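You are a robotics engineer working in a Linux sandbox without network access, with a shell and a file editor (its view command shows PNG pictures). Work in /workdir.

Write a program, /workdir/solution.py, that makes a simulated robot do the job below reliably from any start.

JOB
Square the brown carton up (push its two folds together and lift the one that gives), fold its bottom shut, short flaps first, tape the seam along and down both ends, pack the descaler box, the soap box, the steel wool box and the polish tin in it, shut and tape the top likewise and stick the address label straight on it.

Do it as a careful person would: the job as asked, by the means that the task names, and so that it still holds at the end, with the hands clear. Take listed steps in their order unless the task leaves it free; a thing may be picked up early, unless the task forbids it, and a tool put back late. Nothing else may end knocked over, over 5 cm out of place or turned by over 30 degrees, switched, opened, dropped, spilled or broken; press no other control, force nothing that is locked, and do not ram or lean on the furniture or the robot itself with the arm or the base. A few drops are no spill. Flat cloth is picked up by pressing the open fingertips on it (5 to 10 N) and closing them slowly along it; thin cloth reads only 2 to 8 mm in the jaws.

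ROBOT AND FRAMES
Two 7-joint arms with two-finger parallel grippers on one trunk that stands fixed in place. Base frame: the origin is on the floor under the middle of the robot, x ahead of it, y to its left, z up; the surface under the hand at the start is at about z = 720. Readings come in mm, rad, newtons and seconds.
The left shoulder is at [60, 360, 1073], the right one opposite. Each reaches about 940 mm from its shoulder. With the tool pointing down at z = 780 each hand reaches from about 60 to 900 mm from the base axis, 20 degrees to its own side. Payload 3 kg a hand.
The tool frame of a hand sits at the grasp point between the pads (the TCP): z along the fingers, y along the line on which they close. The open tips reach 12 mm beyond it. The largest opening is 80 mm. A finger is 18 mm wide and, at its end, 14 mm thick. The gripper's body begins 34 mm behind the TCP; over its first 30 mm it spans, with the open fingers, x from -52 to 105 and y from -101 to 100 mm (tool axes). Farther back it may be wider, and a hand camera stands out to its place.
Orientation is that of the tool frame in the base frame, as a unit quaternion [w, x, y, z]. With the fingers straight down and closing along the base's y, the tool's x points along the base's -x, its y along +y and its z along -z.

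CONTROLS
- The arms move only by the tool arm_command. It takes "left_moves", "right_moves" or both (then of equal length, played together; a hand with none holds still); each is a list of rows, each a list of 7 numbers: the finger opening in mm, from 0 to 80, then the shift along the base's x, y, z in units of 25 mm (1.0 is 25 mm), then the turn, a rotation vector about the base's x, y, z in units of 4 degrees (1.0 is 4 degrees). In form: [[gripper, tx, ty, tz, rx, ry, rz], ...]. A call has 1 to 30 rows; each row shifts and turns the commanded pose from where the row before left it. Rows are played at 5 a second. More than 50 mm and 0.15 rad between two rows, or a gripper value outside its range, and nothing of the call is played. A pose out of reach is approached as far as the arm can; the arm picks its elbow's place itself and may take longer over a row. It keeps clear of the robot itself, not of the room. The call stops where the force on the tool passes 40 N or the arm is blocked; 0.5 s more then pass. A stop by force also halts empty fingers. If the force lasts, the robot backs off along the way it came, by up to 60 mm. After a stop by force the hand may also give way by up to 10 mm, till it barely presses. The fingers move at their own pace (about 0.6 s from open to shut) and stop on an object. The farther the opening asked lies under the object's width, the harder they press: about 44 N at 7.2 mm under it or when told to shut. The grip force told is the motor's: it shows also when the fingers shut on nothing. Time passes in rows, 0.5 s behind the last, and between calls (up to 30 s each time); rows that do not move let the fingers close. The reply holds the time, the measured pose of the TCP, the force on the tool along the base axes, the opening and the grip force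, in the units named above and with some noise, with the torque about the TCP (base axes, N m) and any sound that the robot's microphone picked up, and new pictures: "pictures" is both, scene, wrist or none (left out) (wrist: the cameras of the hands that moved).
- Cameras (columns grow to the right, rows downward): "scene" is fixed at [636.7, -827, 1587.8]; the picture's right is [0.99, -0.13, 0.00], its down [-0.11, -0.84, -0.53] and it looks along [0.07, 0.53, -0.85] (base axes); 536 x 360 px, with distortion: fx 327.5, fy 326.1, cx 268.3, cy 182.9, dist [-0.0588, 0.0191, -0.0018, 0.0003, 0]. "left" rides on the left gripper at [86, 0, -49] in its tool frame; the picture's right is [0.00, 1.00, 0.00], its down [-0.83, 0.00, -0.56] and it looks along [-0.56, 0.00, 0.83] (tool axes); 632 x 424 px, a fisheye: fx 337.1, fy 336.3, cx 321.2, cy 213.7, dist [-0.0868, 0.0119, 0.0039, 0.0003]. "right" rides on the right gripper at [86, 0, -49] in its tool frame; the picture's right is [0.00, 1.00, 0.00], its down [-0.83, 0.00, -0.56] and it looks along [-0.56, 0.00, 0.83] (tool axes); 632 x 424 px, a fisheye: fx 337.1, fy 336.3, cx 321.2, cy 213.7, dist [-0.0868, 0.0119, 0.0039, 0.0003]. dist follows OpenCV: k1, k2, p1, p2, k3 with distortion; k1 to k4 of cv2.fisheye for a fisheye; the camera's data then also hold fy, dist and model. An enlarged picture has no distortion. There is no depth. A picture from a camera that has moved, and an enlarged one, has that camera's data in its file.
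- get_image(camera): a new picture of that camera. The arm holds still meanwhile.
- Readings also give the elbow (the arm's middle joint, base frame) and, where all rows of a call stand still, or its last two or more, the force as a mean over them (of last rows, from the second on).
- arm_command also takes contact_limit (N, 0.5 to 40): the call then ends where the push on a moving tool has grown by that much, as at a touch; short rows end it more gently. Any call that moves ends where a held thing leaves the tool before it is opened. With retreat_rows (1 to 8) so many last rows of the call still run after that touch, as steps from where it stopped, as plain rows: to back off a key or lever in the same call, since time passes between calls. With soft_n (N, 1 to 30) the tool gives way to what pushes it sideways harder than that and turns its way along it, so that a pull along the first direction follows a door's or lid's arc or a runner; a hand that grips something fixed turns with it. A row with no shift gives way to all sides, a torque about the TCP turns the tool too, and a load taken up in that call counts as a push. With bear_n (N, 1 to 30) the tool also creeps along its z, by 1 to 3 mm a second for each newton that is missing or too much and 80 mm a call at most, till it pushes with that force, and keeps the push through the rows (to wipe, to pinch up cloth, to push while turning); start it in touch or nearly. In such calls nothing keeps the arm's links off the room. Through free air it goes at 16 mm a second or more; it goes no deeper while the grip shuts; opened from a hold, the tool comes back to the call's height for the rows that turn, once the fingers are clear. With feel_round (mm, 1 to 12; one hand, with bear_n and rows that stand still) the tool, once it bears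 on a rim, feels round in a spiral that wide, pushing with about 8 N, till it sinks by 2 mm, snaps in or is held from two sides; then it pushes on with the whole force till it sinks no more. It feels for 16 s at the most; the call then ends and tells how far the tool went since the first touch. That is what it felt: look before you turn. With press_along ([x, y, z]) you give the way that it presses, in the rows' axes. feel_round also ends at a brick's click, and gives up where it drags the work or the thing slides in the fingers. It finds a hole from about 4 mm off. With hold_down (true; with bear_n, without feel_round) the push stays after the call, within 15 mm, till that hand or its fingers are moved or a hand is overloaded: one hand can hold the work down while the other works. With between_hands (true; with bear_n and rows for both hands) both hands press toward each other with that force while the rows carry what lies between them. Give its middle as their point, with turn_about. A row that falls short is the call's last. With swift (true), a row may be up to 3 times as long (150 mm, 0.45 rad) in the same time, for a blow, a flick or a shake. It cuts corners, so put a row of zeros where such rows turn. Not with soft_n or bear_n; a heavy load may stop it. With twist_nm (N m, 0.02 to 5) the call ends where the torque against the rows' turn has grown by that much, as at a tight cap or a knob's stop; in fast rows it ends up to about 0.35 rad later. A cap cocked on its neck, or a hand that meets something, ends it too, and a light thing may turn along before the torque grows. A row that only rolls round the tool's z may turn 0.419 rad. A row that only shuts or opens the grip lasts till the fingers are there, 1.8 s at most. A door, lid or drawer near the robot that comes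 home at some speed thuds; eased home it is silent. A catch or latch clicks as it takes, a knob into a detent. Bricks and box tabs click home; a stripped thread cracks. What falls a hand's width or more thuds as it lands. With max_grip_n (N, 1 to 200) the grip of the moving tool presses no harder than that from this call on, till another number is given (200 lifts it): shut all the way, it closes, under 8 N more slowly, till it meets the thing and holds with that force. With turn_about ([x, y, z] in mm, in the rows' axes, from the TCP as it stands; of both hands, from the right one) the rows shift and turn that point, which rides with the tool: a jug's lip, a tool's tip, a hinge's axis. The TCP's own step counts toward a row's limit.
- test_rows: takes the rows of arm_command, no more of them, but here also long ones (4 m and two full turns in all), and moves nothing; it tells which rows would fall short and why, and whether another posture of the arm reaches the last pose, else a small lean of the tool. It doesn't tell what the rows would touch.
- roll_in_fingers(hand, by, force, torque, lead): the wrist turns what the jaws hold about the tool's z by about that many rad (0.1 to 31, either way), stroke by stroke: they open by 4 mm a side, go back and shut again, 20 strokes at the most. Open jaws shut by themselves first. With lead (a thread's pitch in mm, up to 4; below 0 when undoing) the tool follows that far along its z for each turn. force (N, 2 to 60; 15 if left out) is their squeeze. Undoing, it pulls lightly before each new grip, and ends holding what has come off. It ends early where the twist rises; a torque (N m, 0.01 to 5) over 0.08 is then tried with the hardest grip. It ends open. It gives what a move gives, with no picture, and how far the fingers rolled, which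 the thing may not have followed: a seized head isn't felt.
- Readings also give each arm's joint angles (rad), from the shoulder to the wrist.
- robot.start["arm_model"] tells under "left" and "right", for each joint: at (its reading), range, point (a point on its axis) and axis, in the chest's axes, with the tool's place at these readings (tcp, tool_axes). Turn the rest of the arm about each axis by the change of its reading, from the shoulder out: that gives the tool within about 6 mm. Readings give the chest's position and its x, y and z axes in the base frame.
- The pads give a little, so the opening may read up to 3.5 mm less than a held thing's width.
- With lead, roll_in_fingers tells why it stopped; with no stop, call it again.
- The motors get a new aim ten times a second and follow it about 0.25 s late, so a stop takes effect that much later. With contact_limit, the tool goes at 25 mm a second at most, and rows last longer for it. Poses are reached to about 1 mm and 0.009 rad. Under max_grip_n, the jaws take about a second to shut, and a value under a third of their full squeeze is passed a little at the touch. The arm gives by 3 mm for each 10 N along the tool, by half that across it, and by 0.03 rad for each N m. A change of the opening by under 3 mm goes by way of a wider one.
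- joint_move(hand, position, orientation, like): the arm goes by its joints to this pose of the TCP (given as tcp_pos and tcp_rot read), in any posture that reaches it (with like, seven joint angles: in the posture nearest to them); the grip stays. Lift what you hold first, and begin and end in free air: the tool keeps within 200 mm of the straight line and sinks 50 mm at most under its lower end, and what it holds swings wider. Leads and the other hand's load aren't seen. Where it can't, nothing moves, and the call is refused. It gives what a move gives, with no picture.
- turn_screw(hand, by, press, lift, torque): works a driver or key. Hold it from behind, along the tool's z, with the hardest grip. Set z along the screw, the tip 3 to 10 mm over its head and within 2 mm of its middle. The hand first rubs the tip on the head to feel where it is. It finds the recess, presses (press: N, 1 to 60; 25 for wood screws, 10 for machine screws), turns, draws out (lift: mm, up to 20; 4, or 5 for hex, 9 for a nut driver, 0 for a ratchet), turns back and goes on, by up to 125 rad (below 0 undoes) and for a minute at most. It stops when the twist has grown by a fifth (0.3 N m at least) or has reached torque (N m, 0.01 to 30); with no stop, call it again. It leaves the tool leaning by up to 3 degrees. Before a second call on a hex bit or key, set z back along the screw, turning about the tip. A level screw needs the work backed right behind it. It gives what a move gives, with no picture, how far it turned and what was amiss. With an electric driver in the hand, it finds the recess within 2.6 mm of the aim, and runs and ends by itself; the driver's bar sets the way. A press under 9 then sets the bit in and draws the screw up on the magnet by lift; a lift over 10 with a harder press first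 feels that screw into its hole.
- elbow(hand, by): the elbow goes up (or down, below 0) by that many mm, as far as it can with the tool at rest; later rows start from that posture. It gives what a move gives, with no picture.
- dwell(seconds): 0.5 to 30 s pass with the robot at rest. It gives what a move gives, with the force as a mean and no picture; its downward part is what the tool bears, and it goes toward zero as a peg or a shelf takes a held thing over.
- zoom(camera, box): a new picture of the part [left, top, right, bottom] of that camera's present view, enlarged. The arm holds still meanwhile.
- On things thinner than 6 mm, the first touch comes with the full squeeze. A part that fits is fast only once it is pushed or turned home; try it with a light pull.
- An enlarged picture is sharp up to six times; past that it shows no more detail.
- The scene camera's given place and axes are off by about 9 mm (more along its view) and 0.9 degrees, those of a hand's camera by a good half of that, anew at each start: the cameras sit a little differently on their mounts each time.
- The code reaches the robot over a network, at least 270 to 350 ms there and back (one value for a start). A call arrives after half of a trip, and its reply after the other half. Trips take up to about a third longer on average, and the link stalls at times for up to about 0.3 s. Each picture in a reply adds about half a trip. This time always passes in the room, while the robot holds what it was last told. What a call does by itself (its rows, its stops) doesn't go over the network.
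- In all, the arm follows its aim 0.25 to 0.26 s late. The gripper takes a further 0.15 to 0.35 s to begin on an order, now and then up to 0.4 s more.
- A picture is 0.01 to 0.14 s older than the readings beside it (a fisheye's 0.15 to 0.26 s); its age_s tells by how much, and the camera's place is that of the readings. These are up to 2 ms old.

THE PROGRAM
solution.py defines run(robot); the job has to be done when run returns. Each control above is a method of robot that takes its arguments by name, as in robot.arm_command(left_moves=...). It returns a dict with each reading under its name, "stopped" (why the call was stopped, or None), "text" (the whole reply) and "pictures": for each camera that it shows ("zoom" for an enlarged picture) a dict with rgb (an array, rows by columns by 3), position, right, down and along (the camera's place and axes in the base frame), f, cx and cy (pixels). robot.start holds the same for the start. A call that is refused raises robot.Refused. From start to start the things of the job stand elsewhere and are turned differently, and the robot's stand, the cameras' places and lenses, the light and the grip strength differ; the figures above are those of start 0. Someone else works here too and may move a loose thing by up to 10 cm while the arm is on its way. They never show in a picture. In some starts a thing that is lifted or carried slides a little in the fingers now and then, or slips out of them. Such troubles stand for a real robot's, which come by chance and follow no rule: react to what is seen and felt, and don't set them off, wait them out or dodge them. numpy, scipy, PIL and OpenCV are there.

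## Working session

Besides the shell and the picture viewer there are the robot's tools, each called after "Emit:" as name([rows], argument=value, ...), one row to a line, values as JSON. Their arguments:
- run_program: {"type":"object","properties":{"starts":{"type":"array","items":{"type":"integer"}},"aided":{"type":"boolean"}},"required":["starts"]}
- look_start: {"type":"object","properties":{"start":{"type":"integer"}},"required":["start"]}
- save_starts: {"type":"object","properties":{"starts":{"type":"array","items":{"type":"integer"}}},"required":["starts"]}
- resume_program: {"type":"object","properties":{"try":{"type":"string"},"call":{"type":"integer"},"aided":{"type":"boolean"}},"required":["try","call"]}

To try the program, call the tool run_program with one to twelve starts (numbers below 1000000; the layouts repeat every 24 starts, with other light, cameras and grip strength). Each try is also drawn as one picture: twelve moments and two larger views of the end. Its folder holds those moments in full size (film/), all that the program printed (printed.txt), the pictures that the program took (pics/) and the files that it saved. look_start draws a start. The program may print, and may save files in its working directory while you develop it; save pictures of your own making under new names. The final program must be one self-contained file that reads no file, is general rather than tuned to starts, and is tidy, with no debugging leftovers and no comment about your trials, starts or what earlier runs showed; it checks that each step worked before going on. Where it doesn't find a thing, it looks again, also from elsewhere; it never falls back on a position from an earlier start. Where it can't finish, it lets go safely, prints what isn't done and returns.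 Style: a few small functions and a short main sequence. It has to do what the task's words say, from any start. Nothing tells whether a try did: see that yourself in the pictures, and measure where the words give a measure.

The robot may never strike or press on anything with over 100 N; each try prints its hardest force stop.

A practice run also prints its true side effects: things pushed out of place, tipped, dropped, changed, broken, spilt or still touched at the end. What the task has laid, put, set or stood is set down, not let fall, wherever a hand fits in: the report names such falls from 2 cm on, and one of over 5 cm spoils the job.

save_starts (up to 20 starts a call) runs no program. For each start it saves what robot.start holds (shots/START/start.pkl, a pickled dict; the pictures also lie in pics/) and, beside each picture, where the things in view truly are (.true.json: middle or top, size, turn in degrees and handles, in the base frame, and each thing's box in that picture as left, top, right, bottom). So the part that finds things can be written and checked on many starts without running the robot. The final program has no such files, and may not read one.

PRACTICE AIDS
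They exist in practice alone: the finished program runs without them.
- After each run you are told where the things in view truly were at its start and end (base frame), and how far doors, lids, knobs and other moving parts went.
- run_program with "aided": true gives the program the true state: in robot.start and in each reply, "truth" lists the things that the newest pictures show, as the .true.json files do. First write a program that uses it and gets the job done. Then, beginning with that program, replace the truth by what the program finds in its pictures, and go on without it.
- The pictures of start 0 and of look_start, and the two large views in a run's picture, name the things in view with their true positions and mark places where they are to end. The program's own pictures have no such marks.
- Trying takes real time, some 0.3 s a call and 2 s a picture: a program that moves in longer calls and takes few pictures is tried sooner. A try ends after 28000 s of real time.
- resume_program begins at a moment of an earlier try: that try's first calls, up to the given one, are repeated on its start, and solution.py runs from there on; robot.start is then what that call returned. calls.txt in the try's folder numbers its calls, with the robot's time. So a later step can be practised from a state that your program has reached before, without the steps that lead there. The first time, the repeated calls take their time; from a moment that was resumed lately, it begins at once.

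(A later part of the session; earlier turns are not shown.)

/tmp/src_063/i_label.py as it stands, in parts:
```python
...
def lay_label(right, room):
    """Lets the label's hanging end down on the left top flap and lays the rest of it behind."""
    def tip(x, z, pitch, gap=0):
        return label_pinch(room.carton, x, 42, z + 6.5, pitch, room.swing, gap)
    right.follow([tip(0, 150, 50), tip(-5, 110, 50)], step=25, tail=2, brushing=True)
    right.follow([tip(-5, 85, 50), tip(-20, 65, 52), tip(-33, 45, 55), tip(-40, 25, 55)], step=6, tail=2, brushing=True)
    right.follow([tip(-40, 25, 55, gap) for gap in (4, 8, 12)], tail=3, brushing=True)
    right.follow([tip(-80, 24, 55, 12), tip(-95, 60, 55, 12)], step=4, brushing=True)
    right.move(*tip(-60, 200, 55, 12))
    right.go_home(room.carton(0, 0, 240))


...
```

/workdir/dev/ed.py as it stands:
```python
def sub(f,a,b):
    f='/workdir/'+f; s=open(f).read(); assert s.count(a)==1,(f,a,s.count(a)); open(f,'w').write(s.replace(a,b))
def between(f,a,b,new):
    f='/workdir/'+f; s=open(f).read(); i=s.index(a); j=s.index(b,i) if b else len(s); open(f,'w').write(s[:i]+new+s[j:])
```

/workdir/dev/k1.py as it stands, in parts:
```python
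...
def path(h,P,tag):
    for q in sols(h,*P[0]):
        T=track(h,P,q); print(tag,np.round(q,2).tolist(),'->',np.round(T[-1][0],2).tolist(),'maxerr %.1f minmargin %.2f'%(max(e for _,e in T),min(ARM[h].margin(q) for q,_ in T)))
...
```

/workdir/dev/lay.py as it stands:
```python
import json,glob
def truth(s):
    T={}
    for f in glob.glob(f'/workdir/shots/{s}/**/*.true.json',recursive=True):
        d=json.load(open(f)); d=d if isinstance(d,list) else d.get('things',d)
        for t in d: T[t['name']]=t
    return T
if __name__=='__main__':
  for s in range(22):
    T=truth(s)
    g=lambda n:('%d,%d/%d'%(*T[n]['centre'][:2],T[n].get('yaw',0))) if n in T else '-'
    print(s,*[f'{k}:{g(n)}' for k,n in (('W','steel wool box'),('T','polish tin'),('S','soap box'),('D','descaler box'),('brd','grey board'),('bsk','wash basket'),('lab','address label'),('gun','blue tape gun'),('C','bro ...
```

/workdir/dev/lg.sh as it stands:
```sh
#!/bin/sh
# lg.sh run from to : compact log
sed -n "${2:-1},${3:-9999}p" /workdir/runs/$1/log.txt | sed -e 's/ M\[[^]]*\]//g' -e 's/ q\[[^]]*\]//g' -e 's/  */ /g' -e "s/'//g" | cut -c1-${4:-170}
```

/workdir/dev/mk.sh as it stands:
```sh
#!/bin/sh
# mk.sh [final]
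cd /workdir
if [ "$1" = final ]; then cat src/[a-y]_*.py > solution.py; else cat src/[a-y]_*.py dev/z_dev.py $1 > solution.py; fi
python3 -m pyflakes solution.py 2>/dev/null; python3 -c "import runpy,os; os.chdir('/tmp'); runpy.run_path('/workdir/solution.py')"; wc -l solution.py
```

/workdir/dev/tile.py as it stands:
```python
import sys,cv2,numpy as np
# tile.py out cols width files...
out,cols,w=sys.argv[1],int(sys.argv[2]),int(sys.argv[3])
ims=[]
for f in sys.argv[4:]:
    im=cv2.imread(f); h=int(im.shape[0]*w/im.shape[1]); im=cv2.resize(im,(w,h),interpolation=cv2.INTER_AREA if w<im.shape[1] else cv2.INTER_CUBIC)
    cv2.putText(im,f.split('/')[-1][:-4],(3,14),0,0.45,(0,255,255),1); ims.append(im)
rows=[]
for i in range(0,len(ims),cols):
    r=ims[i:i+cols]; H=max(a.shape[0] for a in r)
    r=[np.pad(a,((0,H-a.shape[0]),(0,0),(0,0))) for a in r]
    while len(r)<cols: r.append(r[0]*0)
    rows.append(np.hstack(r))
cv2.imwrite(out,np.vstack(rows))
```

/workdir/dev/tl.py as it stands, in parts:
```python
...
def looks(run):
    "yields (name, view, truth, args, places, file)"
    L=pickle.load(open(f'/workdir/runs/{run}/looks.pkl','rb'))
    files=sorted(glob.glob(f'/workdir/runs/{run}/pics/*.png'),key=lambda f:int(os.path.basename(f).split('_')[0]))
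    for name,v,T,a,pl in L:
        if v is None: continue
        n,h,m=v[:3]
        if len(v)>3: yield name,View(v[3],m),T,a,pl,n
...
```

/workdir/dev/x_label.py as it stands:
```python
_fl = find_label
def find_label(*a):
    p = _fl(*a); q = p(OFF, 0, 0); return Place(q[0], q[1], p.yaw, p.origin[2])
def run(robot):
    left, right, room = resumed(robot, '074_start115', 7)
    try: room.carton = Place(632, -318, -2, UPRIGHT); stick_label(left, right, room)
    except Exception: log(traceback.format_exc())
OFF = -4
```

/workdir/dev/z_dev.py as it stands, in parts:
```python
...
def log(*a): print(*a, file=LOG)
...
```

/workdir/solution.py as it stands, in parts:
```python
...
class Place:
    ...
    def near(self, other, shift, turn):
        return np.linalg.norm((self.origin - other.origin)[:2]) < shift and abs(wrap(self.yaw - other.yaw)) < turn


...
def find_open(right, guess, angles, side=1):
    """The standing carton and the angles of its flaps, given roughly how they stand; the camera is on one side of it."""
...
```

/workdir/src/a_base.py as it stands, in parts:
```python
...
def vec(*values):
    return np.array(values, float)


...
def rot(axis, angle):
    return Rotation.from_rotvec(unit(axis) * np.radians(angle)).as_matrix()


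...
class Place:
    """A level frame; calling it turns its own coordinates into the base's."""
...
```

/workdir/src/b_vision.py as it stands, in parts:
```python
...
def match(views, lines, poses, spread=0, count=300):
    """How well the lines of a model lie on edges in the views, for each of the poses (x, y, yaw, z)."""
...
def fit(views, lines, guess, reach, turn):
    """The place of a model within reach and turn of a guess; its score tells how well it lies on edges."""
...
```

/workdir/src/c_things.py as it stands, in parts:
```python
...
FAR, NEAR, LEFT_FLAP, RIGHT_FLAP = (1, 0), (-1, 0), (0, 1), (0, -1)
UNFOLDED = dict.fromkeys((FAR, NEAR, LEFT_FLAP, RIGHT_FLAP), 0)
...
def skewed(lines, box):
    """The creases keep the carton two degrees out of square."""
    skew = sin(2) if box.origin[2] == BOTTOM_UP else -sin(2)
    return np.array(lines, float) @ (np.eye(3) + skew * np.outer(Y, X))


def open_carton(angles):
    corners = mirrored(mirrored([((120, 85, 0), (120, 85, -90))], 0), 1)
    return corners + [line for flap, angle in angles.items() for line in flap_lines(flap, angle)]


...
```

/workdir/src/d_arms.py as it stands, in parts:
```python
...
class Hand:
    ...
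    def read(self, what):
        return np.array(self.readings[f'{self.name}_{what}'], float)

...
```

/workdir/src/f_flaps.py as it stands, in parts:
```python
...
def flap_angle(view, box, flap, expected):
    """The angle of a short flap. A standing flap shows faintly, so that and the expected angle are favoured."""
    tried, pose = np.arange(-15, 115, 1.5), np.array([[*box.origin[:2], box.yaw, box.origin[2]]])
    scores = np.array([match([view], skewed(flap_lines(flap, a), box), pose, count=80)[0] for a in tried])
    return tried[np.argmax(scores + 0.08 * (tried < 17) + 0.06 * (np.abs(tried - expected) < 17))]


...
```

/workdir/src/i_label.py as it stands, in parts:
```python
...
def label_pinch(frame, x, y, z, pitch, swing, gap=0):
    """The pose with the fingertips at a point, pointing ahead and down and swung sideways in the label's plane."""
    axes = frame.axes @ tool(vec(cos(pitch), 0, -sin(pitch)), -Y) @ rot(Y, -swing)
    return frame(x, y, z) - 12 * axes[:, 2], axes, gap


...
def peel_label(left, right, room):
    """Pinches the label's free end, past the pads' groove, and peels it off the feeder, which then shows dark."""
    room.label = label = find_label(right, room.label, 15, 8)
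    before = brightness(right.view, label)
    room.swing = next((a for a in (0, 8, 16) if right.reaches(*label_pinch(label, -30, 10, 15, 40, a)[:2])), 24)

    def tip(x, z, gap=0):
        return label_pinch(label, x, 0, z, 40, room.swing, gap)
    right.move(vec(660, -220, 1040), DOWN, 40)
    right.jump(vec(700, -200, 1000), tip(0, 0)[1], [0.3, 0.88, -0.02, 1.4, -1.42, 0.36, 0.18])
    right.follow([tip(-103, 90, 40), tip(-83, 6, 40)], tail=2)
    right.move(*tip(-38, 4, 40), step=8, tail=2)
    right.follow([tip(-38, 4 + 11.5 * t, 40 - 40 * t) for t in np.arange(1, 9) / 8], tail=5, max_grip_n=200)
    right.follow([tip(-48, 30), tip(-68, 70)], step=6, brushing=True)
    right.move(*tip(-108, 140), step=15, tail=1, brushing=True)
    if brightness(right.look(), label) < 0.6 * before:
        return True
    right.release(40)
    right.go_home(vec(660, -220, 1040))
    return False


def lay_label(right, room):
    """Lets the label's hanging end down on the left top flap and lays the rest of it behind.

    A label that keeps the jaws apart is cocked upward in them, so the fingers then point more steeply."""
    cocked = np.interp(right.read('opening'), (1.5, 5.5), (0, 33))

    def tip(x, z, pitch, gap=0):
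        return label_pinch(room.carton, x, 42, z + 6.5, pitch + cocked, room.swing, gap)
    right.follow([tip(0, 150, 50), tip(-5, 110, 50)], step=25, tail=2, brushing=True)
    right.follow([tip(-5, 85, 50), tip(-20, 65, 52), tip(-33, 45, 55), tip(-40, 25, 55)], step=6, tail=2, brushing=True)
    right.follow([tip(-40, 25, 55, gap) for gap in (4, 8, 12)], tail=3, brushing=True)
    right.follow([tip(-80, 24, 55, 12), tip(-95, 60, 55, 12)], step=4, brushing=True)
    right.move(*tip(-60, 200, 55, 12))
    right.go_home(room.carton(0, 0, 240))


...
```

Emit:
resume_program(try="074_start115", call=397, aided=true)

```text
start 115: the program ran to its end; ended at 992 s after 27 calls; force stops 0; side effects: none; picture: runs/077_start115/film.png
truly, at the start (base frame, mm): brown carton middle [678.0, -288.0, 722.0], turned -97.0 degrees; descaler box middle [745.0, 51.0, 751.0], turned -16.0 degrees; brown carton inside top [634.0, -283.0, 808.0], turned -97.0 degrees; soap box middle [639.0, 81.0, 742.0], turned -16.0 degrees; steel wool box middle [720.0, -37.0, 747.0], turned -16.0 degrees; polish tin middle [614.0, -8.0, 741.0], turned -106.0 degrees; address label middle [902.0, 50.0, 795.0], turned -97.0 degrees; brown carton back bottom flap middle [565.0, -446.0, 732.0], turned to 0.0 degrees (shut 90.0, open 0.0); brown carton front bottom flap middle [585.0, -277.0, 722.0], turned to 0.0 degrees (shut 90.0, open 0.0); brown carton back wall middle [658.0, -457.0, 732.0], turned to 178.0 degrees (shut 90.0, open 0.0); brown carton left bottom flap middle [593.0, -243.0, 729.0], turned to 0.0 degrees (shut 90.0, open 0.0); grey board middle [679.0, 23.0, 723.0], turned -106.0 degrees; brown carton left wall middle [682.0, -254.0, 729.0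], turned to 2.0 degrees (shut 90.0, open 0.0); brown carton back top flap middle [751.0, -468.0, 732.0], turned to 0.0 degrees (shut 90.0, open 0.0); brown carton front top flap middle [771.0, -300.0, 722.0], turned to 0.0 degrees (shut 90.0, open 0.0); orange t-shirt middle [678.0, 315.0, 751.0]
truly, at the end (base frame, mm): brown carton middle [634.0, -230.0, 772.0], turned -2.0 degrees; address label middle [698.0, -308.0, 963.0], turned 166.0 degrees; brown carton front top flap middle [632.0, -273.0, 823.0], turned to 90.2 degrees (shut 90.0, open 0.0); brown carton right top flap middle [712.0, -322.0, 819.0], turned to 89.9 degrees (shut 90.0, open 0.0); brown carton back top flap middle [635.0, -361.0, 823.0], turned to 90.0 degrees (shut 90.0, open 0.0); brown carton left top flap middle [555.0, -312.0, 817.0], turned to 93.5 degrees (shut 90.0, open 0.0); brown carton right wall middle [755.0, -322.0, 772.0], turned to 87.8 degrees (shut 90.0, open 0.0); brown carton back wall middle [633.0, -404.0, 772.0], turned to 92.2 degrees (shut 90.0, open 0.0); brown carton left wall middle [511.0, -312.0, 772.0], turned to 87.8 degrees (shut 90.0, open 0.0); orange t-shirt middle [678.0, 315.0, 751.0]; grey board middle [679.0, 23.0, 723.0], turned -106.0 degrees
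truly, parts that move: brown carton back bottom flap turns from 90 (shut) to 0 (open) degrees: 0 at the start, 0 to 0 on the way, 0 at the end; brown carton front bottom flap turns from 90 (shut) to 0 (open) degrees: 0 at the start, 0 to 0 on the way, 0 at the end; brown carton back wall turns from 90 (shut) to 0 (open) degrees: 178 at the start, 92.2 to 178 on the way, 92.2 at the end; brown carton left bottom flap turns from 90 (shut) to 0 (open) degrees: 0 at the start, 0 to 0 on the way, 0 at the end; brown carton left wall turns from 90 (shut) to 0 (open) degrees: 2 at the start, 2 to 87.8 on the way, 87.8 at the end; brown carton back top flap turns from 90 (shut) to 0 (open) degrees: 0 at the start, 0 to 90 on the way, 90 at the end; brown carton front top flap turns from 90 (shut) to 0 (open) degrees: 0 at the start, 0 to 90.3 on the way, 90.2 at the end; brown carton right top flap turns from 90 (shut) to 0 (open) degrees: 90 at the start, 89.9 to 90 on the way, 89.9 at the end
```

```bash
cd /workdir; sh dev/lg.sh 077_start115 8 26
```

```text
403 943s stick_label/peel_label:1399 r[808,60,810] F[0,0,0] g40.2 
404 946s stick_label/peel_label:1400 r[850,55,805] F[0,0,1] g40.2 
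405 949s stick_label/peel_label:1401 r[851,54,818] F[0,0,1] g0.9 
406 952s stick_label/peel_label:1402 r[821,58,872] F[0,0,0] g0.2 
407 954s stick_label/peel_label:1403 r[782,63,944] F[0,0,0] g0.2 
 brightness 97.3572193247733
409 960s stick_label/lay_label:1419 r[619,-278,943] F[0,0,0] g0.2 
410 965s stick_label/lay_label:1420 r[588,-276,861] F[-1,0,0] g0.2 
411 967s stick_label/lay_label:1421 r[587,-276,859] F[0,1,0] g12.8 
412 972s stick_label/lay_label:1422 r[531,-274,894] F[0,0,0] g12.8 
413 974s stick_label/lay_label:1423 r[565,-274,1035] F[0,0,0] g12.8 
414 979s stick_label/lay_label:1424 J r[633,-318,1058] F[0,1,0] g12.8 
415 982s find_laid_label/find_shut:1072 r[630,-318,1058] F[0,0,1] g79.5 
 shut (633.0,-317.4/-2.2 s0.50) ([634.0, -230.0, 772.0], -2.0, 90) {backT: 90, frontT: 90, rightT: 90, leftT: 94, backwall: 92}
 ERR(-1.3,-0.8/-0.2)
418 985s stick_label/find_laid_label:1431 r[634,-298,1018] F[-1,0,-1] g79.5 
420 987s stick_label/find_laid_label:1431 r[594,-336,1019] F[1,0,-1] g79.5 
422 990s stick_label/find_laid_label:1431 r[664,-278,1020] F[0,0,0] g79.5 
 MISS find_laid_label the label on the carton was not found
```

```bash
cd /workdir; ls runs/077_start115/pics runs/077_start115/film runs/076_start115/pics | grep png | tr '\n' ' '; p=$(ls runs/077_start115/pics/*right.png | sed -n '3,4p'); q=$(ls runs/076_start115/pics/*right.png | sed -n '3p'); python3 dev/tile.py /tmp/a.png 3 500 $q $p
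```

```text
450_scene.png 453_right.png 461_right.png 470_right.png 471_scene.png 473_right.png 474_scene.png 489_right.png 490_scene.png 492_right.png 493_scene.png 00_927s.png 01_927s.png 02_927s.png 03_927s.png 04_979s.png 05_979s.png 06_983s.png 07_983s.png 08_991s.png 09_991s.png 10_992s.png 11_992s.png 450_scene.png 453_right.png 461_right.png 470_right.png 471_scene.png 473_right.png 475_right.png 477_right.png 478_scene.png 
```

View /tmp/a.png

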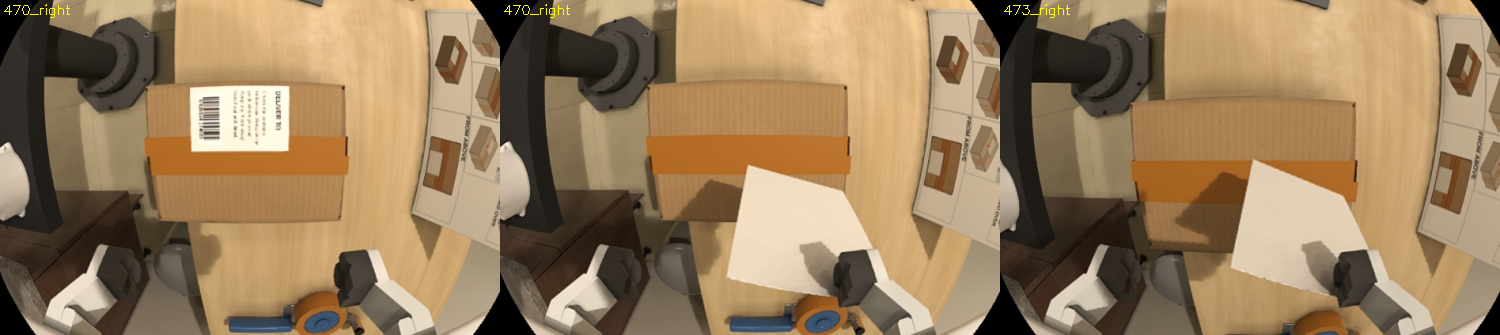

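View /workdir/runs/077_start115/film.png

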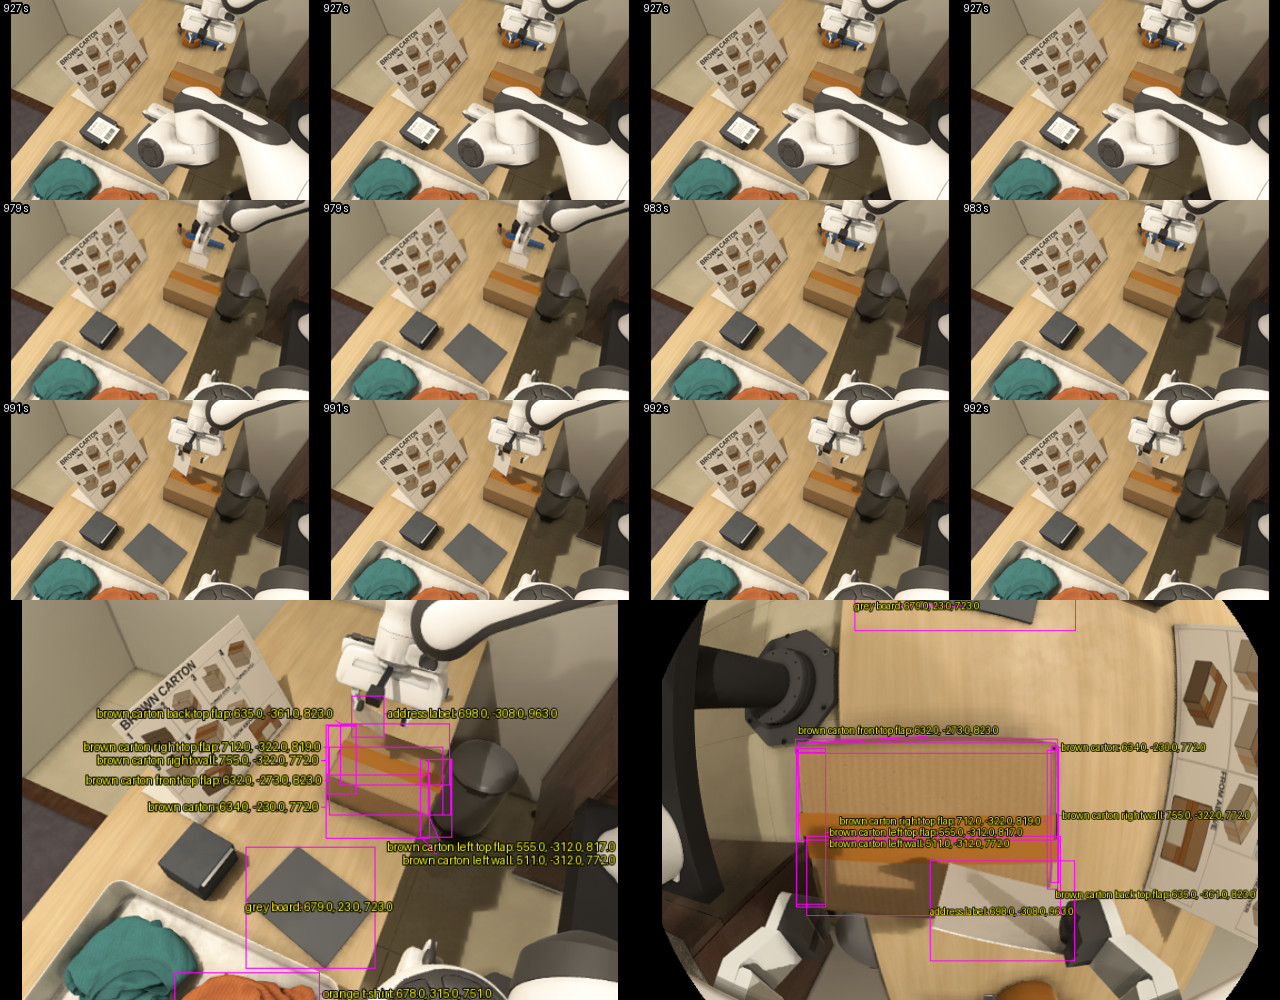

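```bash
cd /workdir; sed -i 's/^OFF = -4/OFF = 7/' dev/x_label.py;  sh dev/mk.sh dev/x_label.py
```

```text
1610 solution.py
```

Emit:
resume_program(try="074_start115", call=397, aided=true)

```text
start 115: the program ran to its end; ended at 1015 s after 42 calls; force stops 0; side effects: none; picture: runs/078_start115/film.png
truly, at the start (base frame, mm): brown carton middle [678.0, -288.0, 722.0], turned -97.0 degrees; descaler box middle [745.0, 51.0, 751.0], turned -16.0 degrees; brown carton inside top [634.0, -283.0, 808.0], turned -97.0 degrees; soap box middle [639.0, 81.0, 742.0], turned -16.0 degrees; steel wool box middle [720.0, -37.0, 747.0], turned -16.0 degrees; polish tin middle [614.0, -8.0, 741.0], turned -106.0 degrees; address label middle [902.0, 50.0, 795.0], turned -97.0 degrees; brown carton back bottom flap middle [565.0, -446.0, 732.0], turned to 0.0 degrees (shut 90.0, open 0.0); brown carton front bottom flap middle [585.0, -277.0, 722.0], turned to 0.0 degrees (shut 90.0, open 0.0); brown carton back wall middle [658.0, -457.0, 732.0], turned to 178.0 degrees (shut 90.0, open 0.0); brown carton left bottom flap middle [593.0, -243.0, 729.0], turned to 0.0 degrees (shut 90.0, open 0.0); grey board middle [679.0, 23.0, 723.0], turned -106.0 degrees; brown carton left wall middle [682.0, -254.0, 729.0], turned to 2.0 degrees (shut 90.0, open 0.0); brown carton back top flap middle [751.0, -468.0, 732.0], turned to 0.0 degrees (shut 90.0, open 0.0); brown carton front top flap middle [771.0, -300.0, 722.0], turned to 0.0 degrees (shut 90.0, open 0.0); orange t-shirt middle [678.0, 315.0, 751.0]
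truly, at the end (base frame, mm): brown carton middle [634.0, -230.0, 772.0], turned -2.0 degrees; address label middle [619.0, -275.0, 825.0], turned -93.0 degrees; brown carton front top flap middle [632.0, -273.0, 823.0], turned to 90.2 degrees (shut 90.0, open 0.0); brown carton back top flap middle [634.0, -361.0, 823.0], turned to 90.0 degrees (shut 90.0, open 0.0); brown carton right top flap middle [712.0, -322.0, 819.0], turned to 89.9 degrees (shut 90.0, open 0.0); brown carton left top flap middle [554.0, -312.0, 817.0], turned to 93.5 degrees (shut 90.0, open 0.0); brown carton back wall middle [633.0, -404.0, 772.0], turned to 92.2 degrees (shut 90.0, open 0.0); brown carton left wall middle [511.0, -312.0, 772.0], turned to 87.8 degrees (shut 90.0, open 0.0); brown carton right wall middle [755.0, -322.0, 772.0], turned to 87.8 degrees (shut 90.0, open 0.0); orange t-shirt middle [678.0, 315.0, 751.0]; grey board middle [679.0, 23.0, 723.0], turned -106.0 degrees
truly, parts that move: brown carton back bottom flap turns from 90 (shut) to 0 (open) degrees: 0 at the start, 0 to 0 on the way, 0 at the end; brown carton front bottom flap turns from 90 (shut) to 0 (open) degrees: 0 at the start, 0 to 0 on the way, 0 at the end; brown carton back wall turns from 90 (shut) to 0 (open) degrees: 178 at the start, 92.2 to 178 on the way, 92.2 at the end; brown carton left bottom flap turns from 90 (shut) to 0 (open) degrees: 0 at the start, 0 to 0 on the way, 0 at the end; brown carton left wall turns from 90 (shut) to 0 (open) degrees: 2 at the start, 2 to 87.8 on the way, 87.8 at the end; brown carton back top flap turns from 90 (shut) to 0 (open) degrees: 0 at the start, 0 to 90 on the way, 90 at the end; brown carton front top flap turns from 90 (shut) to 0 (open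) degrees: 0 at the start, 0 to 90.3 on the way, 90.2 at the end; brown carton right top flap turns from 90 (shut) to 0 (open) degrees: 90 at the start, 89.9 to 90 on the way, 89.9 at the end
```

```bash
cd /workdir; sh dev/lg.sh 078_start115 8 26; python3 dev/tile.py /tmp/a.png 3 520 runs/077_start115/pics/461_right.png runs/076_start115/pics/461_right.png runs/078_start115/pics/461_right.png
```

```text
403 943s stick_label/peel_label:1399 r[818,59,810] F[0,0,0] g40.2 
404 947s stick_label/peel_label:1400 r[861,54,805] F[0,0,1] g40.2 
405 950s stick_label/peel_label:1401 r[863,52,818] F[2,0,0] g0.3 
406 954s stick_label/peel_label:1402 r[832,57,873] F[0,1,0] g0.3 
407 956s stick_label/peel_label:1403 r[792,63,943] F[0,0,1] g0.3 
 brightness 97.37133009234633
409 962s stick_label/lay_label:1419 r[620,-279,943] F[0,-1,-1] g0.3 
410 966s stick_label/lay_label:1420 r[587,-276,860] F[0,0,-1] g0.3 
411 969s stick_label/lay_label:1421 r[587,-275,860] F[0,0,0] g11.6 
412 974s stick_label/lay_label:1422 r[532,-274,894] F[-1,0,0] g11.6 
413 976s stick_label/lay_label:1423 r[566,-275,1035] F[0,-2,0] g11.6 
414 979s stick_label/lay_label:1424 J r[632,-317,1058] F[0,0,0] g11.6 
415 983s find_laid_label/find_shut:1072 r[632,-319,1058] F[0,0,0] g80.2 
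 shut (633.0,-317.4/-2.3 s0.63) ([634.0, -230.0, 772.0], -2.0, 90) {backT: 90, frontT: 90, rightT: 90, leftT: 94, backwall: 92}
 ERR(-1.3,-0.8/-0.3)
418 985s stick_label/find_laid_label:1431 r[634,-297,1018] F[0,0,-1] g80.2 
 label (619.3,-275.0/-2.7 s0.86) ([619.0, -275.0, 825.0], -93.0, 0, [824.0, 825.0])
 ERR(0.3,-0.0/0.3)
421 990s stick_label:1443 r[663,-278,851] F[-1,0,0] g29.7 
```

View /tmp/a.png

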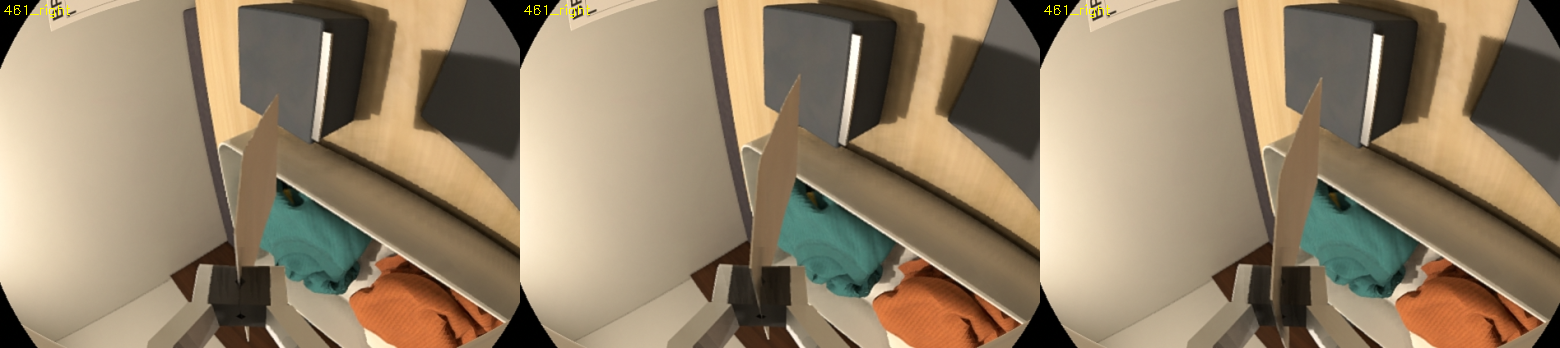

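```bash
cd /workdir; python3 - <<'E'
exec(open('dev/ed.py').read())
f='src/i_label.py'
sub(f,'''behind.

    A label that keeps the jaws apart is cocked upward in them, so the fingers then point more steeply."""
    cocked = np.interp(right.read('opening'), (1.5, 5.5), (0, 33))

''','''behind."""
''')
sub(f,'pitch + cocked','pitch')
sub(f,"tip(-38, 4, 40)","tip(-34, 4, 40)")
sub(f,"tip(-38, 4 +","tip(-34, 4 +")
sub(f,"[tip(-48, 30), tip(-68, 70)]","[tip(-44, 30), tip(-64, 70)]")
sub(f,"label_pinch(label, -30, 10, 15, 40, a)","label_pinch(label, -26, 10, 15, 40, a)")
E
grep -h -A2 "lower_in/find_open" runs/06[5-9]*/log.txt runs/07*/log.txt | grep ERR | sed 's/ *ERR(//; s/)//; s/[,\/]/ /g' | awk '{d=sqrt($1*$1+$2*$2); n++; if(d>3.5) print $0} END{print n}'; grep -h -A1 "^   box" runs/06[5-9]*/log.txt runs/07*/log.txt | grep ERR | sed 's/ *ERR(//; s/)//; s/[,\/]/ /g' | awk '{d=sqrt($1*$1+$2*$2); n++; if(d>4) print $0} END{print n}'; cat dev/t_open.py | head -40; sed -n 171,216p src/h_pack.py; grep -n "def look_in" -A14 src/h_pack.py
```

```text
7.9 -0.5 0.5
2.4 4.9 -0.3
3.6 0.6 0.4
15.3 2.0 0.2
4.2 1.5 0.9
5.8 0.5 0.2
4.2 0.6 -0.2
4.6 0.2 -0.2
2.3 4.0 -0.1
60
7.9 -0.5 0.5
6.5 -0.6 0.6
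4.3 -0.8 0.3
4.4 -2.2 0.3
4.0 -0.2 0.5
2.4 4.9 -0.3
5.0 -0.6 0.6
4.0 -0.2 0.5
15.3 2.0 0.2
4.2 1.5 0.9
5.8 0.5 0.2
4.2 0.6 -0.2
4.6 0.2 -0.2
2.3 4.0 -0.1
330
exec(open('/workdir/dev/tl.py').read())
R=pickle.load(open('/tmp/mounts.pkl','rb'))
def true_box(T, z):
    c = T['brown carton']; skew = T.get('brown carton back wall', {'now': 92})['now'] - 90
    up = z < 850
    p = vec(*c['centre']) + rot(Z, c['yaw']) @ vec(1.5 * skew, -86.5 if up else 86.5, 0)
    return Place(p[0], p[1], c['yaw'], z, 1)
def opens(runs):
    for run in runs:
        k=run.replace('start','')+'r'
        for name,v,T,a,pl,n in looks(run):
            if name!='find_open' or 'brown carton' not in T: continue
            if k in R: v=View(v.picture,R[k])
            guess=Place(pl[0][0],pl[0][1],pl[0][3],pl[0][2]); angles=a[0]; t=true_box(T,guess.origin[2]); kk='top' if guess.origin[2]<850 else 'bottom'
            A={fl:T.get(f'brown carton {nm} {kk} flap',{'now':None})['now'] for fl,nm in ((FAR,'right'),(NEAR,'left'))}
            yield run,n,v,guess,angles,t,A
RUNS=['063_start8','063_start12','063_start16','062_start3','062_start9','062_start12','058_start0']
if __name__=='__main__':
  for run,n,view,guess,angles,t,A in opens(RUNS):
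    box=fit([view], skewed(open_carton(angles), guess), guess, 25, 8); out=''
    for flap in (FAR,NEAR):
        tried=np.arange(-15,115,1.5); pose=np.array([[*box.origin[:2],box.yaw,box.origin[2]]])
        s=np.array([match([view], skewed(flap_lines(flap, a), box), pose, count=80)[0] for a in tried]); b=tried[s.argmax()]
        tr=A[flap] if A[flap] is not None else angles[flap]; far=np.abs(tried-tr)>12
        out+=f' | p{angles[flap]:.0f} t{A[flap]} f{b:.0f} {s[~far].max():.2f}/{s[far].max():.2f}@{tried[far][s[far].argmax()]:.0f}'+('!!' if abs(b-tr)>8 else '')
    print(run[:3],run[9:],n,'B' if t.origin[2]>850 else 'U',np.round((box.origin-t.origin)[:2]),'%.2f'%box.score,out,flush=True)
def relay(left, right, room, name, hold, spot):
    """Brings a good to a better place on the table."""
    if hold.hand is left:
        right.move(vec(560, -400, 1080), DOWN)
    try:
        if pick(room, name, hold):
            put_down(hold, spot)
            room.goods[name] = spot
    except Stopped:
        hold.hand.withdraw()
    hold.hand.rise(1000)
    park(left)


def carry_in(right, room, name, hold):
    """Brings the held good into the carton, or back to its place if it does not go in."""
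    right.rise(990, step=30)
    if not any(lower_in(right, room, name, hold) for _ in range(2)):
        position, axes = hold.pose(room.goods[name])
        right.move(position + 240 * Z, axes)
        put_down(hold, room.goods[name])


def pack(left, right, room, name):
    """Packs one good, by way of a better place on the table if the right hand cannot take it straight."""
    hold, spot = plan_pick(left, right, room, name)
    if spot:
        relay(left, right, room, name, hold, spot)
        if room.goods[name] is spot:
            return False
    elif pick(room, name, hold):
        carry_in(right, room, name, hold)
    right.rise(1000)
    if look_in(right, room, name) is not None:
        return True
    room.find_goods(right, room.goods)
    return False


def pack_goods(left, right, room):
    for name in PACKING:
        room.carton = draw_in(right, room, room.carton, UNFOLDED)[0]
        attempt(f'the {name} was not packed', pack, left, right, room, name, tries=7)
        if name == STEEL_WOOL:
            attempt(f'the {name} does not slide to the far end', push_to_far_end, left, right, room, tries=5)
        del room.goods[name]
128:def look_in(right, room, name):
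129-    """Finds the carton anew, and tells where a good shows in it; None if it does not."""
130-    _, y, floor = PACKING[name][3]
131-    for side in (-np.sign(y), np.sign(y)):
132-        room.carton = box = find_open(right, room.carton, UNFOLDED, side)[0]
133-        spot = spot_good(right.view, name, Place(*box.origin[:2], box.yaw, UPRIGHT + floor), (-115, 115), (-80, 80))
134-        if spot is not None:
135-            return box.local(spot)
136-
137-
138-def lower_in(right, room, name, hold):
139-    """Lowers the held good into the carton and lets it go, unless it meets something on the way."""
140-    (x, y, floor), axes = PACKING[name][3:]
141-    room.carton = box = find_open(right, room.carton, UNFOLDED, -np.sign(y))[0]
142-    way = [(min(x, 8), 0.6 * y, hold.height + 104), (min(x, 8), 0.6 * y, hold.height + 70), (min(x, 8), y, 55),
```

```bash
cd /workdir; cat dev/tl.py; cat > dev/t_load.py <<'E'
exec(open('/workdir/dev/tl.py').read())
import glob,os
def true_box(T, z):
    c = T['brown carton']; skew = T.get('brown carton back wall', {'now': 92})['now'] - 90
    p = vec(*c['centre']) + rot(Z, c['yaw']) @ vec(1.5 * skew, -86.5, 0)
    return Place(p[0], p[1], c['yaw'], z, 1)
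for run in sorted(glob.glob('/workdir/runs/07[04]_*')+glob.glob('/workdir/runs/06[56]_*')):
    run=os.path.basename(run)
    L=open(f'/workdir/runs/{run}/log.txt').read().split('\n'); ns={int(l.split()[0])+1 for l in L if 'lower_in/find_open' in l}
    for name,v,T,a,pl,n in looks(run):
        if name!='find_open' or n not in ns or 'brown carton' not in T: continue
        g=Place(pl[0][0],pl[0][1],pl[0][3],pl[0][2]); t=true_box(T,g.origin[2])
        box=fit([v], skewed(open_carton(UNFOLDED), g), g, 25, 8)
        found = {**UNFOLDED, **{flap: flap_angle(v, box, flap, 0) for flap in (FAR, NEAR)}}
        box = fit([v], skewed(open_carton(found), box), box, 5, 2)
        eg,eb=(g.origin-t.origin)[:2],(box.origin-t.origin)[:2]
        if max(np.linalg.norm(eg),np.linalg.norm(eb))>3: print(run,n,'guess',eg.round(1),'fit',eb.round(1),'%.2f'%box.score)
E
python3 dev/t_load.py
```

```text
import sys,glob,pickle,json,os,time
exec(''.join(open(f).read() for f in sorted(glob.glob('/workdir/src/[a-i]_*.py'))))
np.set_printoptions(precision=1,suppress=True,linewidth=200)
def looks(run):
    "yields (name, view, truth, args, places, file)"
    L=pickle.load(open(f'/workdir/runs/{run}/looks.pkl','rb'))
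    files=sorted(glob.glob(f'/workdir/runs/{run}/pics/*.png'),key=lambda f:int(os.path.basename(f).split('_')[0]))
    for name,v,T,a,pl in L:
        if v is None: continue
        n,h,m=v[:3]
        if len(v)>3: yield name,View(v[3],m),T,a,pl,n
def save(f,im): cv2.imwrite(f,np.ascontiguousarray(im[:,:,::-1]))
def draw(v,lines,place,col=(255,0,255),im=None):
    im=v.rgb.copy() if im is None else im
    for a,b in lines:
        for t in np.linspace(0,1,max(2,int(np.linalg.norm(vec(*a)-vec(*b))/8))):
            u=v.project(place(*(vec(*a)*(1-t)+vec(*b)*t))); 
            if 0<=u[0]<im.shape[1]-1 and 0<=u[1]<im.shape[0]-1: im[int(round(u[1])),int(round(u[0]))]=col
    return imTraceback (most recent call last):
  File "/workdir/dev/t_load.py", line 10, in <module>
    for name,v,T,a,pl,n in looks(run):
                           ~~~~~^^^^^
  File "<string>", line 6, in looks
FileNotFoundError: [Errno 2] No such file or directory: '/workdir/runs/065_start52/looks.pkl'
```

```bash
cd /workdir; ls runs/*/looks.pkl | tr '\n' ' '; ls -la runs/074_start115 | head -30; python3 - <<'E'
import re,glob,numpy as np
for f in sorted(glob.glob('/workdir/runs/06[3-9]*/log.txt')+glob.glob('/workdir/runs/07*/log.txt')):
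    L=open(f).read().split('\n'); prev=None
    for i,l in enumerate(L):
        m=re.match(r"   box \('\(([-\d.]+),([-\d.]+)/([-\d.]+) s([\d.]+)",l)
        if m and 'ERR' in L[i+1]:
            p=np.array(m.groups(),float); e=np.array(re.findall(r'[-\d.]+',L[i+1]),float); t=p[:3]-e
            if 'lower_in' in L[i-1] and prev is not None:
                eg=prev[:3]-t
                if max(np.hypot(*eg[:2]),np.hypot(*e[:2]))>3: print(f[14:27],L[i-1].split()[0],'guess',eg.round(1),'fit',e,p[3])
            prev=p
E
```

```text
runs/056_start0/looks.pkl runs/056_start17/looks.pkl runs/056_start21/looks.pkl runs/056_start9/looks.pkl runs/057_start0/looks.pkl runs/057_start17/looks.pkl runs/057_start3/looks.pkl runs/057_start9/looks.pkl runs/058_start0/looks.pkl runs/058_start12/looks.pkl runs/058_start3/looks.pkl runs/058_start9/looks.pkl runs/062_start12/looks.pkl runs/062_start4/looks.pkl runs/063_start4/looks.pkl runs/064_start28/looks.pkl runs/064_start29/looks.pkl runs/064_start35/looks.pkl runs/064_start41/looks.pkl runs/066_start31/looks.pkl runs/067_start30/looks.pkl runs/067_start31/looks.pkl runs/068_start31/looks.pkl runs/069_start31/looks.pkl runs/070_start74/looks.pkl runs/070_start85/looks.pkl runs/070_start86/looks.pkl runs/070_start87/looks.pkl runs/071_start74/looks.pkl runs/072_start74/looks.pkl runs/073_start74/looks.pkl runs/074_start114/looks.pkl runs/074_start115/looks.pkl runs/074_start116/looks.pkl runs/074_start117/looks.pkl runs/074_start120/looks.pkl runs/075_start115/looks.pkl runs/076_start115/looks.pkl runs/077_start115/looks.pkl runs/078_start115/looks.pkl total 40420
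drwxr-xr-x   4 agent agent     4096 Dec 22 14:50 .
drwxr-xr-x 136 agent agent     4096 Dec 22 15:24 ..
-rw-r--r--   1 agent agent    10324 Jan  1  1970 calls.txt
drwxr-xr-x   2 agent agent     4096 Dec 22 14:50 film
-rw-r--r--   1 agent agent  1590027 Jan  1  1970 film.png
-rw-r--r--   1 agent agent    39820 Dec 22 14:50 log.txt
-rw-r--r--   1 agent agent 39602625 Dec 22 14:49 looks.pkl
drwxr-xr-x   2 agent agent    12288 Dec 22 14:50 pics
-rw-r--r--   1 agent agent        0 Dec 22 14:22 printed.txt
-rw-r--r--   1 agent agent    76810 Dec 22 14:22 solution.py
-rw-r--r--   1 agent agent     1542 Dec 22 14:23 state0.pkl
-rw-r--r--   1 agent agent     1526 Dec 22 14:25 state1.pkl
-rw-r--r--   1 agent agent     1543 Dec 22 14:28 state2.pkl
-rw-r--r--   1 agent agent     1543 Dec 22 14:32 state3.pkl
-rw-r--r--   1 agent agent     1541 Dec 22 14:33 state4.pkl
-rw-r--r--   1 agent agent     1160 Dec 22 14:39 state5.pkl
-rw-r--r--   1 agent agent     1162 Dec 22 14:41 state6.pkl
-rw-r--r--   1 agent agent     1162 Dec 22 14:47 state7.pkl
063_start16/l 203 guess [4.4 0.5 0.4] fit [-0.   0.5 -0.1] 0.51
063_start8/lo 208 guess [  6.9 -10.8   0.2] fit [ 7.2 -3.4  0.6] 0.43
063_start8/lo 214 guess [ 7.2 -2.4  0.6] fit [ 6.8 -3.   0.5] 0.44
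063_start8/lo 243 guess [ 7.  -0.4  0.3] fit [ 8.  -2.4  0.5] 0.42
063_start8/lo 264 guess [  7.1 -11.1   0.7] fit [8.4 2.4 2. ] 0.5
063_start8/lo 334 guess [  5.4 -11.4   0.5] fit [ 7.4 -1.   1.1] 0.47
063_start8/lo 381 guess [  6.  -11.4   0.5] fit [8. 3. 2.] 0.49
064_start41/l 205 guess [ 3.5 -0.   0.6] fit [3.7 0.4 0.5] 0.45
064_start41/l 226 guess [ 2.6 -0.1  0.3] fit [ 4.2  0.3 -0. ] 0.41
065_start53/l 280 guess [3.1 0.7 0. ] fit [ 3.1 -0.7  0.7] 0.46
065_start53/l 316 guess [2.5 0.7 0.1] fit [ 7.9 -0.5  0.5] 0.47
066_start34/l 225 guess [ 1.  -0.5 -0.2] fit [ 2.4  4.9 -0.3] 0.45
066_start34/l 278 guess [ 3.   1.  -0.4] fit [ 2.2  0.2 -0. ] 0.45
066_start34/l 327 guess [ 5.  -0.6  0.6] fit [2.6 0.4 0.5] 0.42
074_start114/ 298 guess [3.4 0.8 0.3] fit [2.8 0.4 0.1] 0.46
074_start114/ 319 guess [3.  1.  0.1] fit [3.6 0.6 0.4] 0.44
074_start115/ 289 guess [ 1.3  0.  -0.6] fit [15.3  2.   0.2] 0.49
074_start116/ 224 guess [ 3.2 -1.1  0.4] fit [4.2 1.5 0.9] 0.5
074_start117/ 224 guess [ 1.6 -1.1  0.3] fit [5.8 0.5 0.2] 0.48
074_start117/ 277 guess [1.4 0.2 0.1] fit [ 4.2  0.6 -0.2] 0.45
074_start117/ 298 guess [0.2 0.2 0. ] fit [ 4.6  0.2 -0.2] 0.46
074_start120/ 263 guess [ 1.3 -0.4 -0.3] fit [ 2.3  4.  -0.1] 0.52
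```

```bash
cd /workdir; for d in runs/054_* runs/059_* runs/060_*; do echo $d $(stat -c %y $d/solution.py | cut -c12-19) $(stat -c %y $d/film | cut -c12-19); done | sort -k2; python3 - <<'E'
exec(open('dev/ed.py').read())
sub('src/h_pack.py','''    room.carton = box = find_open(right, room.carton, UNFOLDED, -np.sign(y))[0]
    way =''','''    half_hidden = find_open(right, room.carton, UNFOLDED, -np.sign(y))[0]
    room.carton = box = room.carton if half_hidden.near(room.carton, 18, 3) else half_hidden
    way =''')
E
df -h /workdir | tail -1; du -sh runs
```

```text
runs/054_start0 00:49:48
runs/054_start11 00:49:48
runs/054_start3 00:49:48
runs/054_start6 00:49:48
runs/054_start2 00:50:29
runs/054_start17 00:50:31
runs/054_start4 00:50:31
runs/054_start8 00:50:31
runs/054_start1 00:51:09
runs/054_start9 00:51:11
runs/054_start12 00:51:12
runs/054_start14 00:51:13
runs/059_start103 03:04:21
runs/059_start105 03:04:21
runs/059_start106 03:04:21
runs/059_start100 03:04:22
runs/059_start104 03:04:55
runs/059_start102 03:04:56
runs/059_start101 03:04:59
runs/059_start3 03:04:59
runs/060_start3 03:11:26
runs/060_start103 03:11:27
runs/060_start106 03:11:28
runs/060_start21 03:11:29
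/dev/vda        252G  2.9G   79G   4% /
1.4G	runsstat: cannot statx 'runs/054_start0/film': No such file or directory
stat: cannot statx 'runs/054_start1/film': No such file or directory
stat: cannot statx 'runs/054_start11/film': No such file or directory
stat: cannot statx 'runs/054_start12/film': No such file or directory
stat: cannot statx 'runs/054_start14/film': No such file or directory
stat: cannot statx 'runs/054_start17/film': No such file or directory
stat: cannot statx 'runs/054_start2/film': No such file or directory
stat: cannot statx 'runs/054_start3/film': No such file or directory
stat: cannot statx 'runs/054_start4/film': No such file or directory
stat: cannot statx 'runs/054_start6/film': No such file or directory
stat: cannot statx 'runs/054_start8/film': No such file or directory
stat: cannot statx 'runs/054_start9/film': No such file or directory
stat: cannot statx 'runs/059_start100/film': No such file or directory
stat: cannot statx 'runs/059_start101/film': No such file or directory
stat: cannot statx 'runs/059_start102/film': No such file or directory
stat: cannot statx 'runs/059_start103/film': No such file or directory
stat: cannot statx 'runs/059_start104/film': No such file or directory
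stat: cannot statx 'runs/059_start105/film': No such file or directory
stat: cannot statx 'runs/059_start106/film': No such file or directory
stat: cannot statx 'runs/059_start3/film': No such file or directory
stat: cannot statx 'runs/060_start103/film': No such file or directory
stat: cannot statx 'runs/060_start106/film': No such file or directory
stat: cannot statx 'runs/060_start21/film': No such file or directory
stat: cannot statx 'runs/060_start3/film': No such file or directory
```

```bash
cd /workdir; for d in runs/074_* runs/070_*; do echo $d $(stat -c %y $d/solution.py | cut -c12-19) $(stat -c %y $d/log.txt | cut -c12-19); done | sort -k2; python3 dev/lay.py | cut -c1-200
```

```text
runs/070_start86 12:59:49 13:27:53
runs/070_start74 12:59:50 13:16:49
runs/070_start87 12:59:50 13:28:07
runs/070_start85 12:59:50 13:29:25
runs/074_start115 14:22:05 14:50:02
runs/074_start117 14:22:06 14:49:35
runs/074_start114 14:22:06 14:50:51
runs/074_start120 14:22:07 14:50:19
runs/074_start116 14:22:37 14:49:47
0 W:641,-71/173 T:750,-85/83 S:738,-177/173 D:629,-163/173 brd:689,-125/83 bsk:800,205/-90 lab:875,-74/-79 gun:- C:672,-384/-93
1 W:599,60/-170 T:708,79/100 S:723,-12/-170 D:615,-31/-170 brd:661,23/100 bsk:- lab:858,61/-79 gun:- C:688,-225/-89
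2 W:732,-32/4 T:622,-40/-86 S:616,52/4 D:725,60/4 brd:674,11/-86 bsk:- lab:860,22/-71 gun:- C:691,-282/-92
3 W:792,54/78 T:768,-53/-12 S:678,-33/78 D:702,74/78 brd:734,11/-12 bsk:800,305/-90 lab:907,71/-84 gun:- C:711,-297/-75
4 W:732,-132/4 T:622,-141/-86 S:615,-49/4 D:725,-41/4 brd:- bsk:- lab:874,-74/-97 gun:- C:667,-359/-89
5 W:728,-5/-14 T:622,22/-104 S:644,111/-14 D:751,84/-14 brd:686,54/-104 bsk:800,355/-90 lab:869,77/-90 gun:- C:687,-231/-81
6 W:610,-31/-98 T:626,78/172 S:717,64/-98 D:701,-45/-98 brd:664,16/172 bsk:- lab:852,66/-94 gun:- C:747,-272/-97
7 W:731,43/-3 T:621,50/-93 S:627,141/-3 D:736,135/-3 brd:679,93/-93 bsk:- lab:863,94/-87 gun:- C:705,-239/-106
8 W:727,-17/-5 T:617,-8/-95 S:625,84/-5 D:734,75/-5 brd:676,34/-95 bsk:800,305/-90 lab:864,68/-89 gun:- C:684,-276/-67
9 W:729,48/-5 T:620,56/-95 S:627,148/-5 D:737,139/-5 brd:678,99/-95 bsk:800,355/-90 lab:857,102/-89 gun:- C:755,-222/-84
10 W:753,-17/0 T:643,-16/-90 S:643,76/0 D:753,75/0 brd:698,30/-90 bsk:800,305/-90 lab:873,31/-83 gun:- C:761,-216/-95
11 W:760,-137/12 T:652,-159/-78 S:633,-69/12 D:741,-46/12 brd:696,-102/-78 bsk:800,205/-90 lab:893,-43/-113 gun:- C:716,-372/-108
12 W:619,32/-170 T:727,51/100 S:743,-40/-170 D:634,-58/-170 brd:681,-5/100 bsk:- lab:872,68/-108 gun:- C:709,-298/-89
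13 W:736,-20/-2 T:626,-17/-92 S:629,75/-2 D:739,72/-2 brd:682,29/-92 bsk:800,305/-90 lab:882,62/-100 gun:- C:701,-289/-76
14 W:641,29/-166 T:748,55/104 S:770,-34/-166 D:663,-60/-166 brd:705,-3/104 bsk:800,305/-90 lab:892,43/-87 gun:- C:657,-255/-89
15 W:772,-75/2 T:662,-79/-88 S:659,13/2 D:769,17/2 brd:716,-30/-88 bsk:- lab:889,58/-88 gun:- C:713,-278/-100
16 W:658,-46/-97 T:671,63/173 S:762,52/-97 D:749,-57/-97 brd:- bsk:- lab:879,39/-76 gun:- C:659,-281/-85
17 W:768,-105/-2 T:659,-100/-92 S:662,-8/-2 D:772,-13/-2 brd:- bsk:- lab:902,-50/-100 gun:- C:762,-387/-116
18 W:697,-84/-10 T:588,-65/-100 S:604,26/-10 D:712,7/-10 brd:650,-28/-100 bsk:800,255/-90 lab:847,-78/-79 gun:- C:717,-335/-82
19 W:720,-37/-16 T:614,-8/-106 S:639,81/-16 D:745,51/-16 brd:679,23/-106 bsk:- lab:902,50/-97 gun:- C:678,-288/-97
20 W:735,-22/0 T:625,-22/-90 S:625,70/0 D:735,70/0 brd:680,25/-90 bsk:- lab:884,25/-90 gun:- C:708,-240/-100
21 W:735,-22/0 T:625,-22/-90 S:625,70/0 D:735,70/0 brd:680,25/-90 bsk:- lab:884,25/-90 gun:- C:710,-250/-90
```

```bash
cd /workdir; rm -f runs/05*/looks.pkl runs/06*/looks.pkl; sh dev/mk.sh
```

```text
1599 solution.py
```

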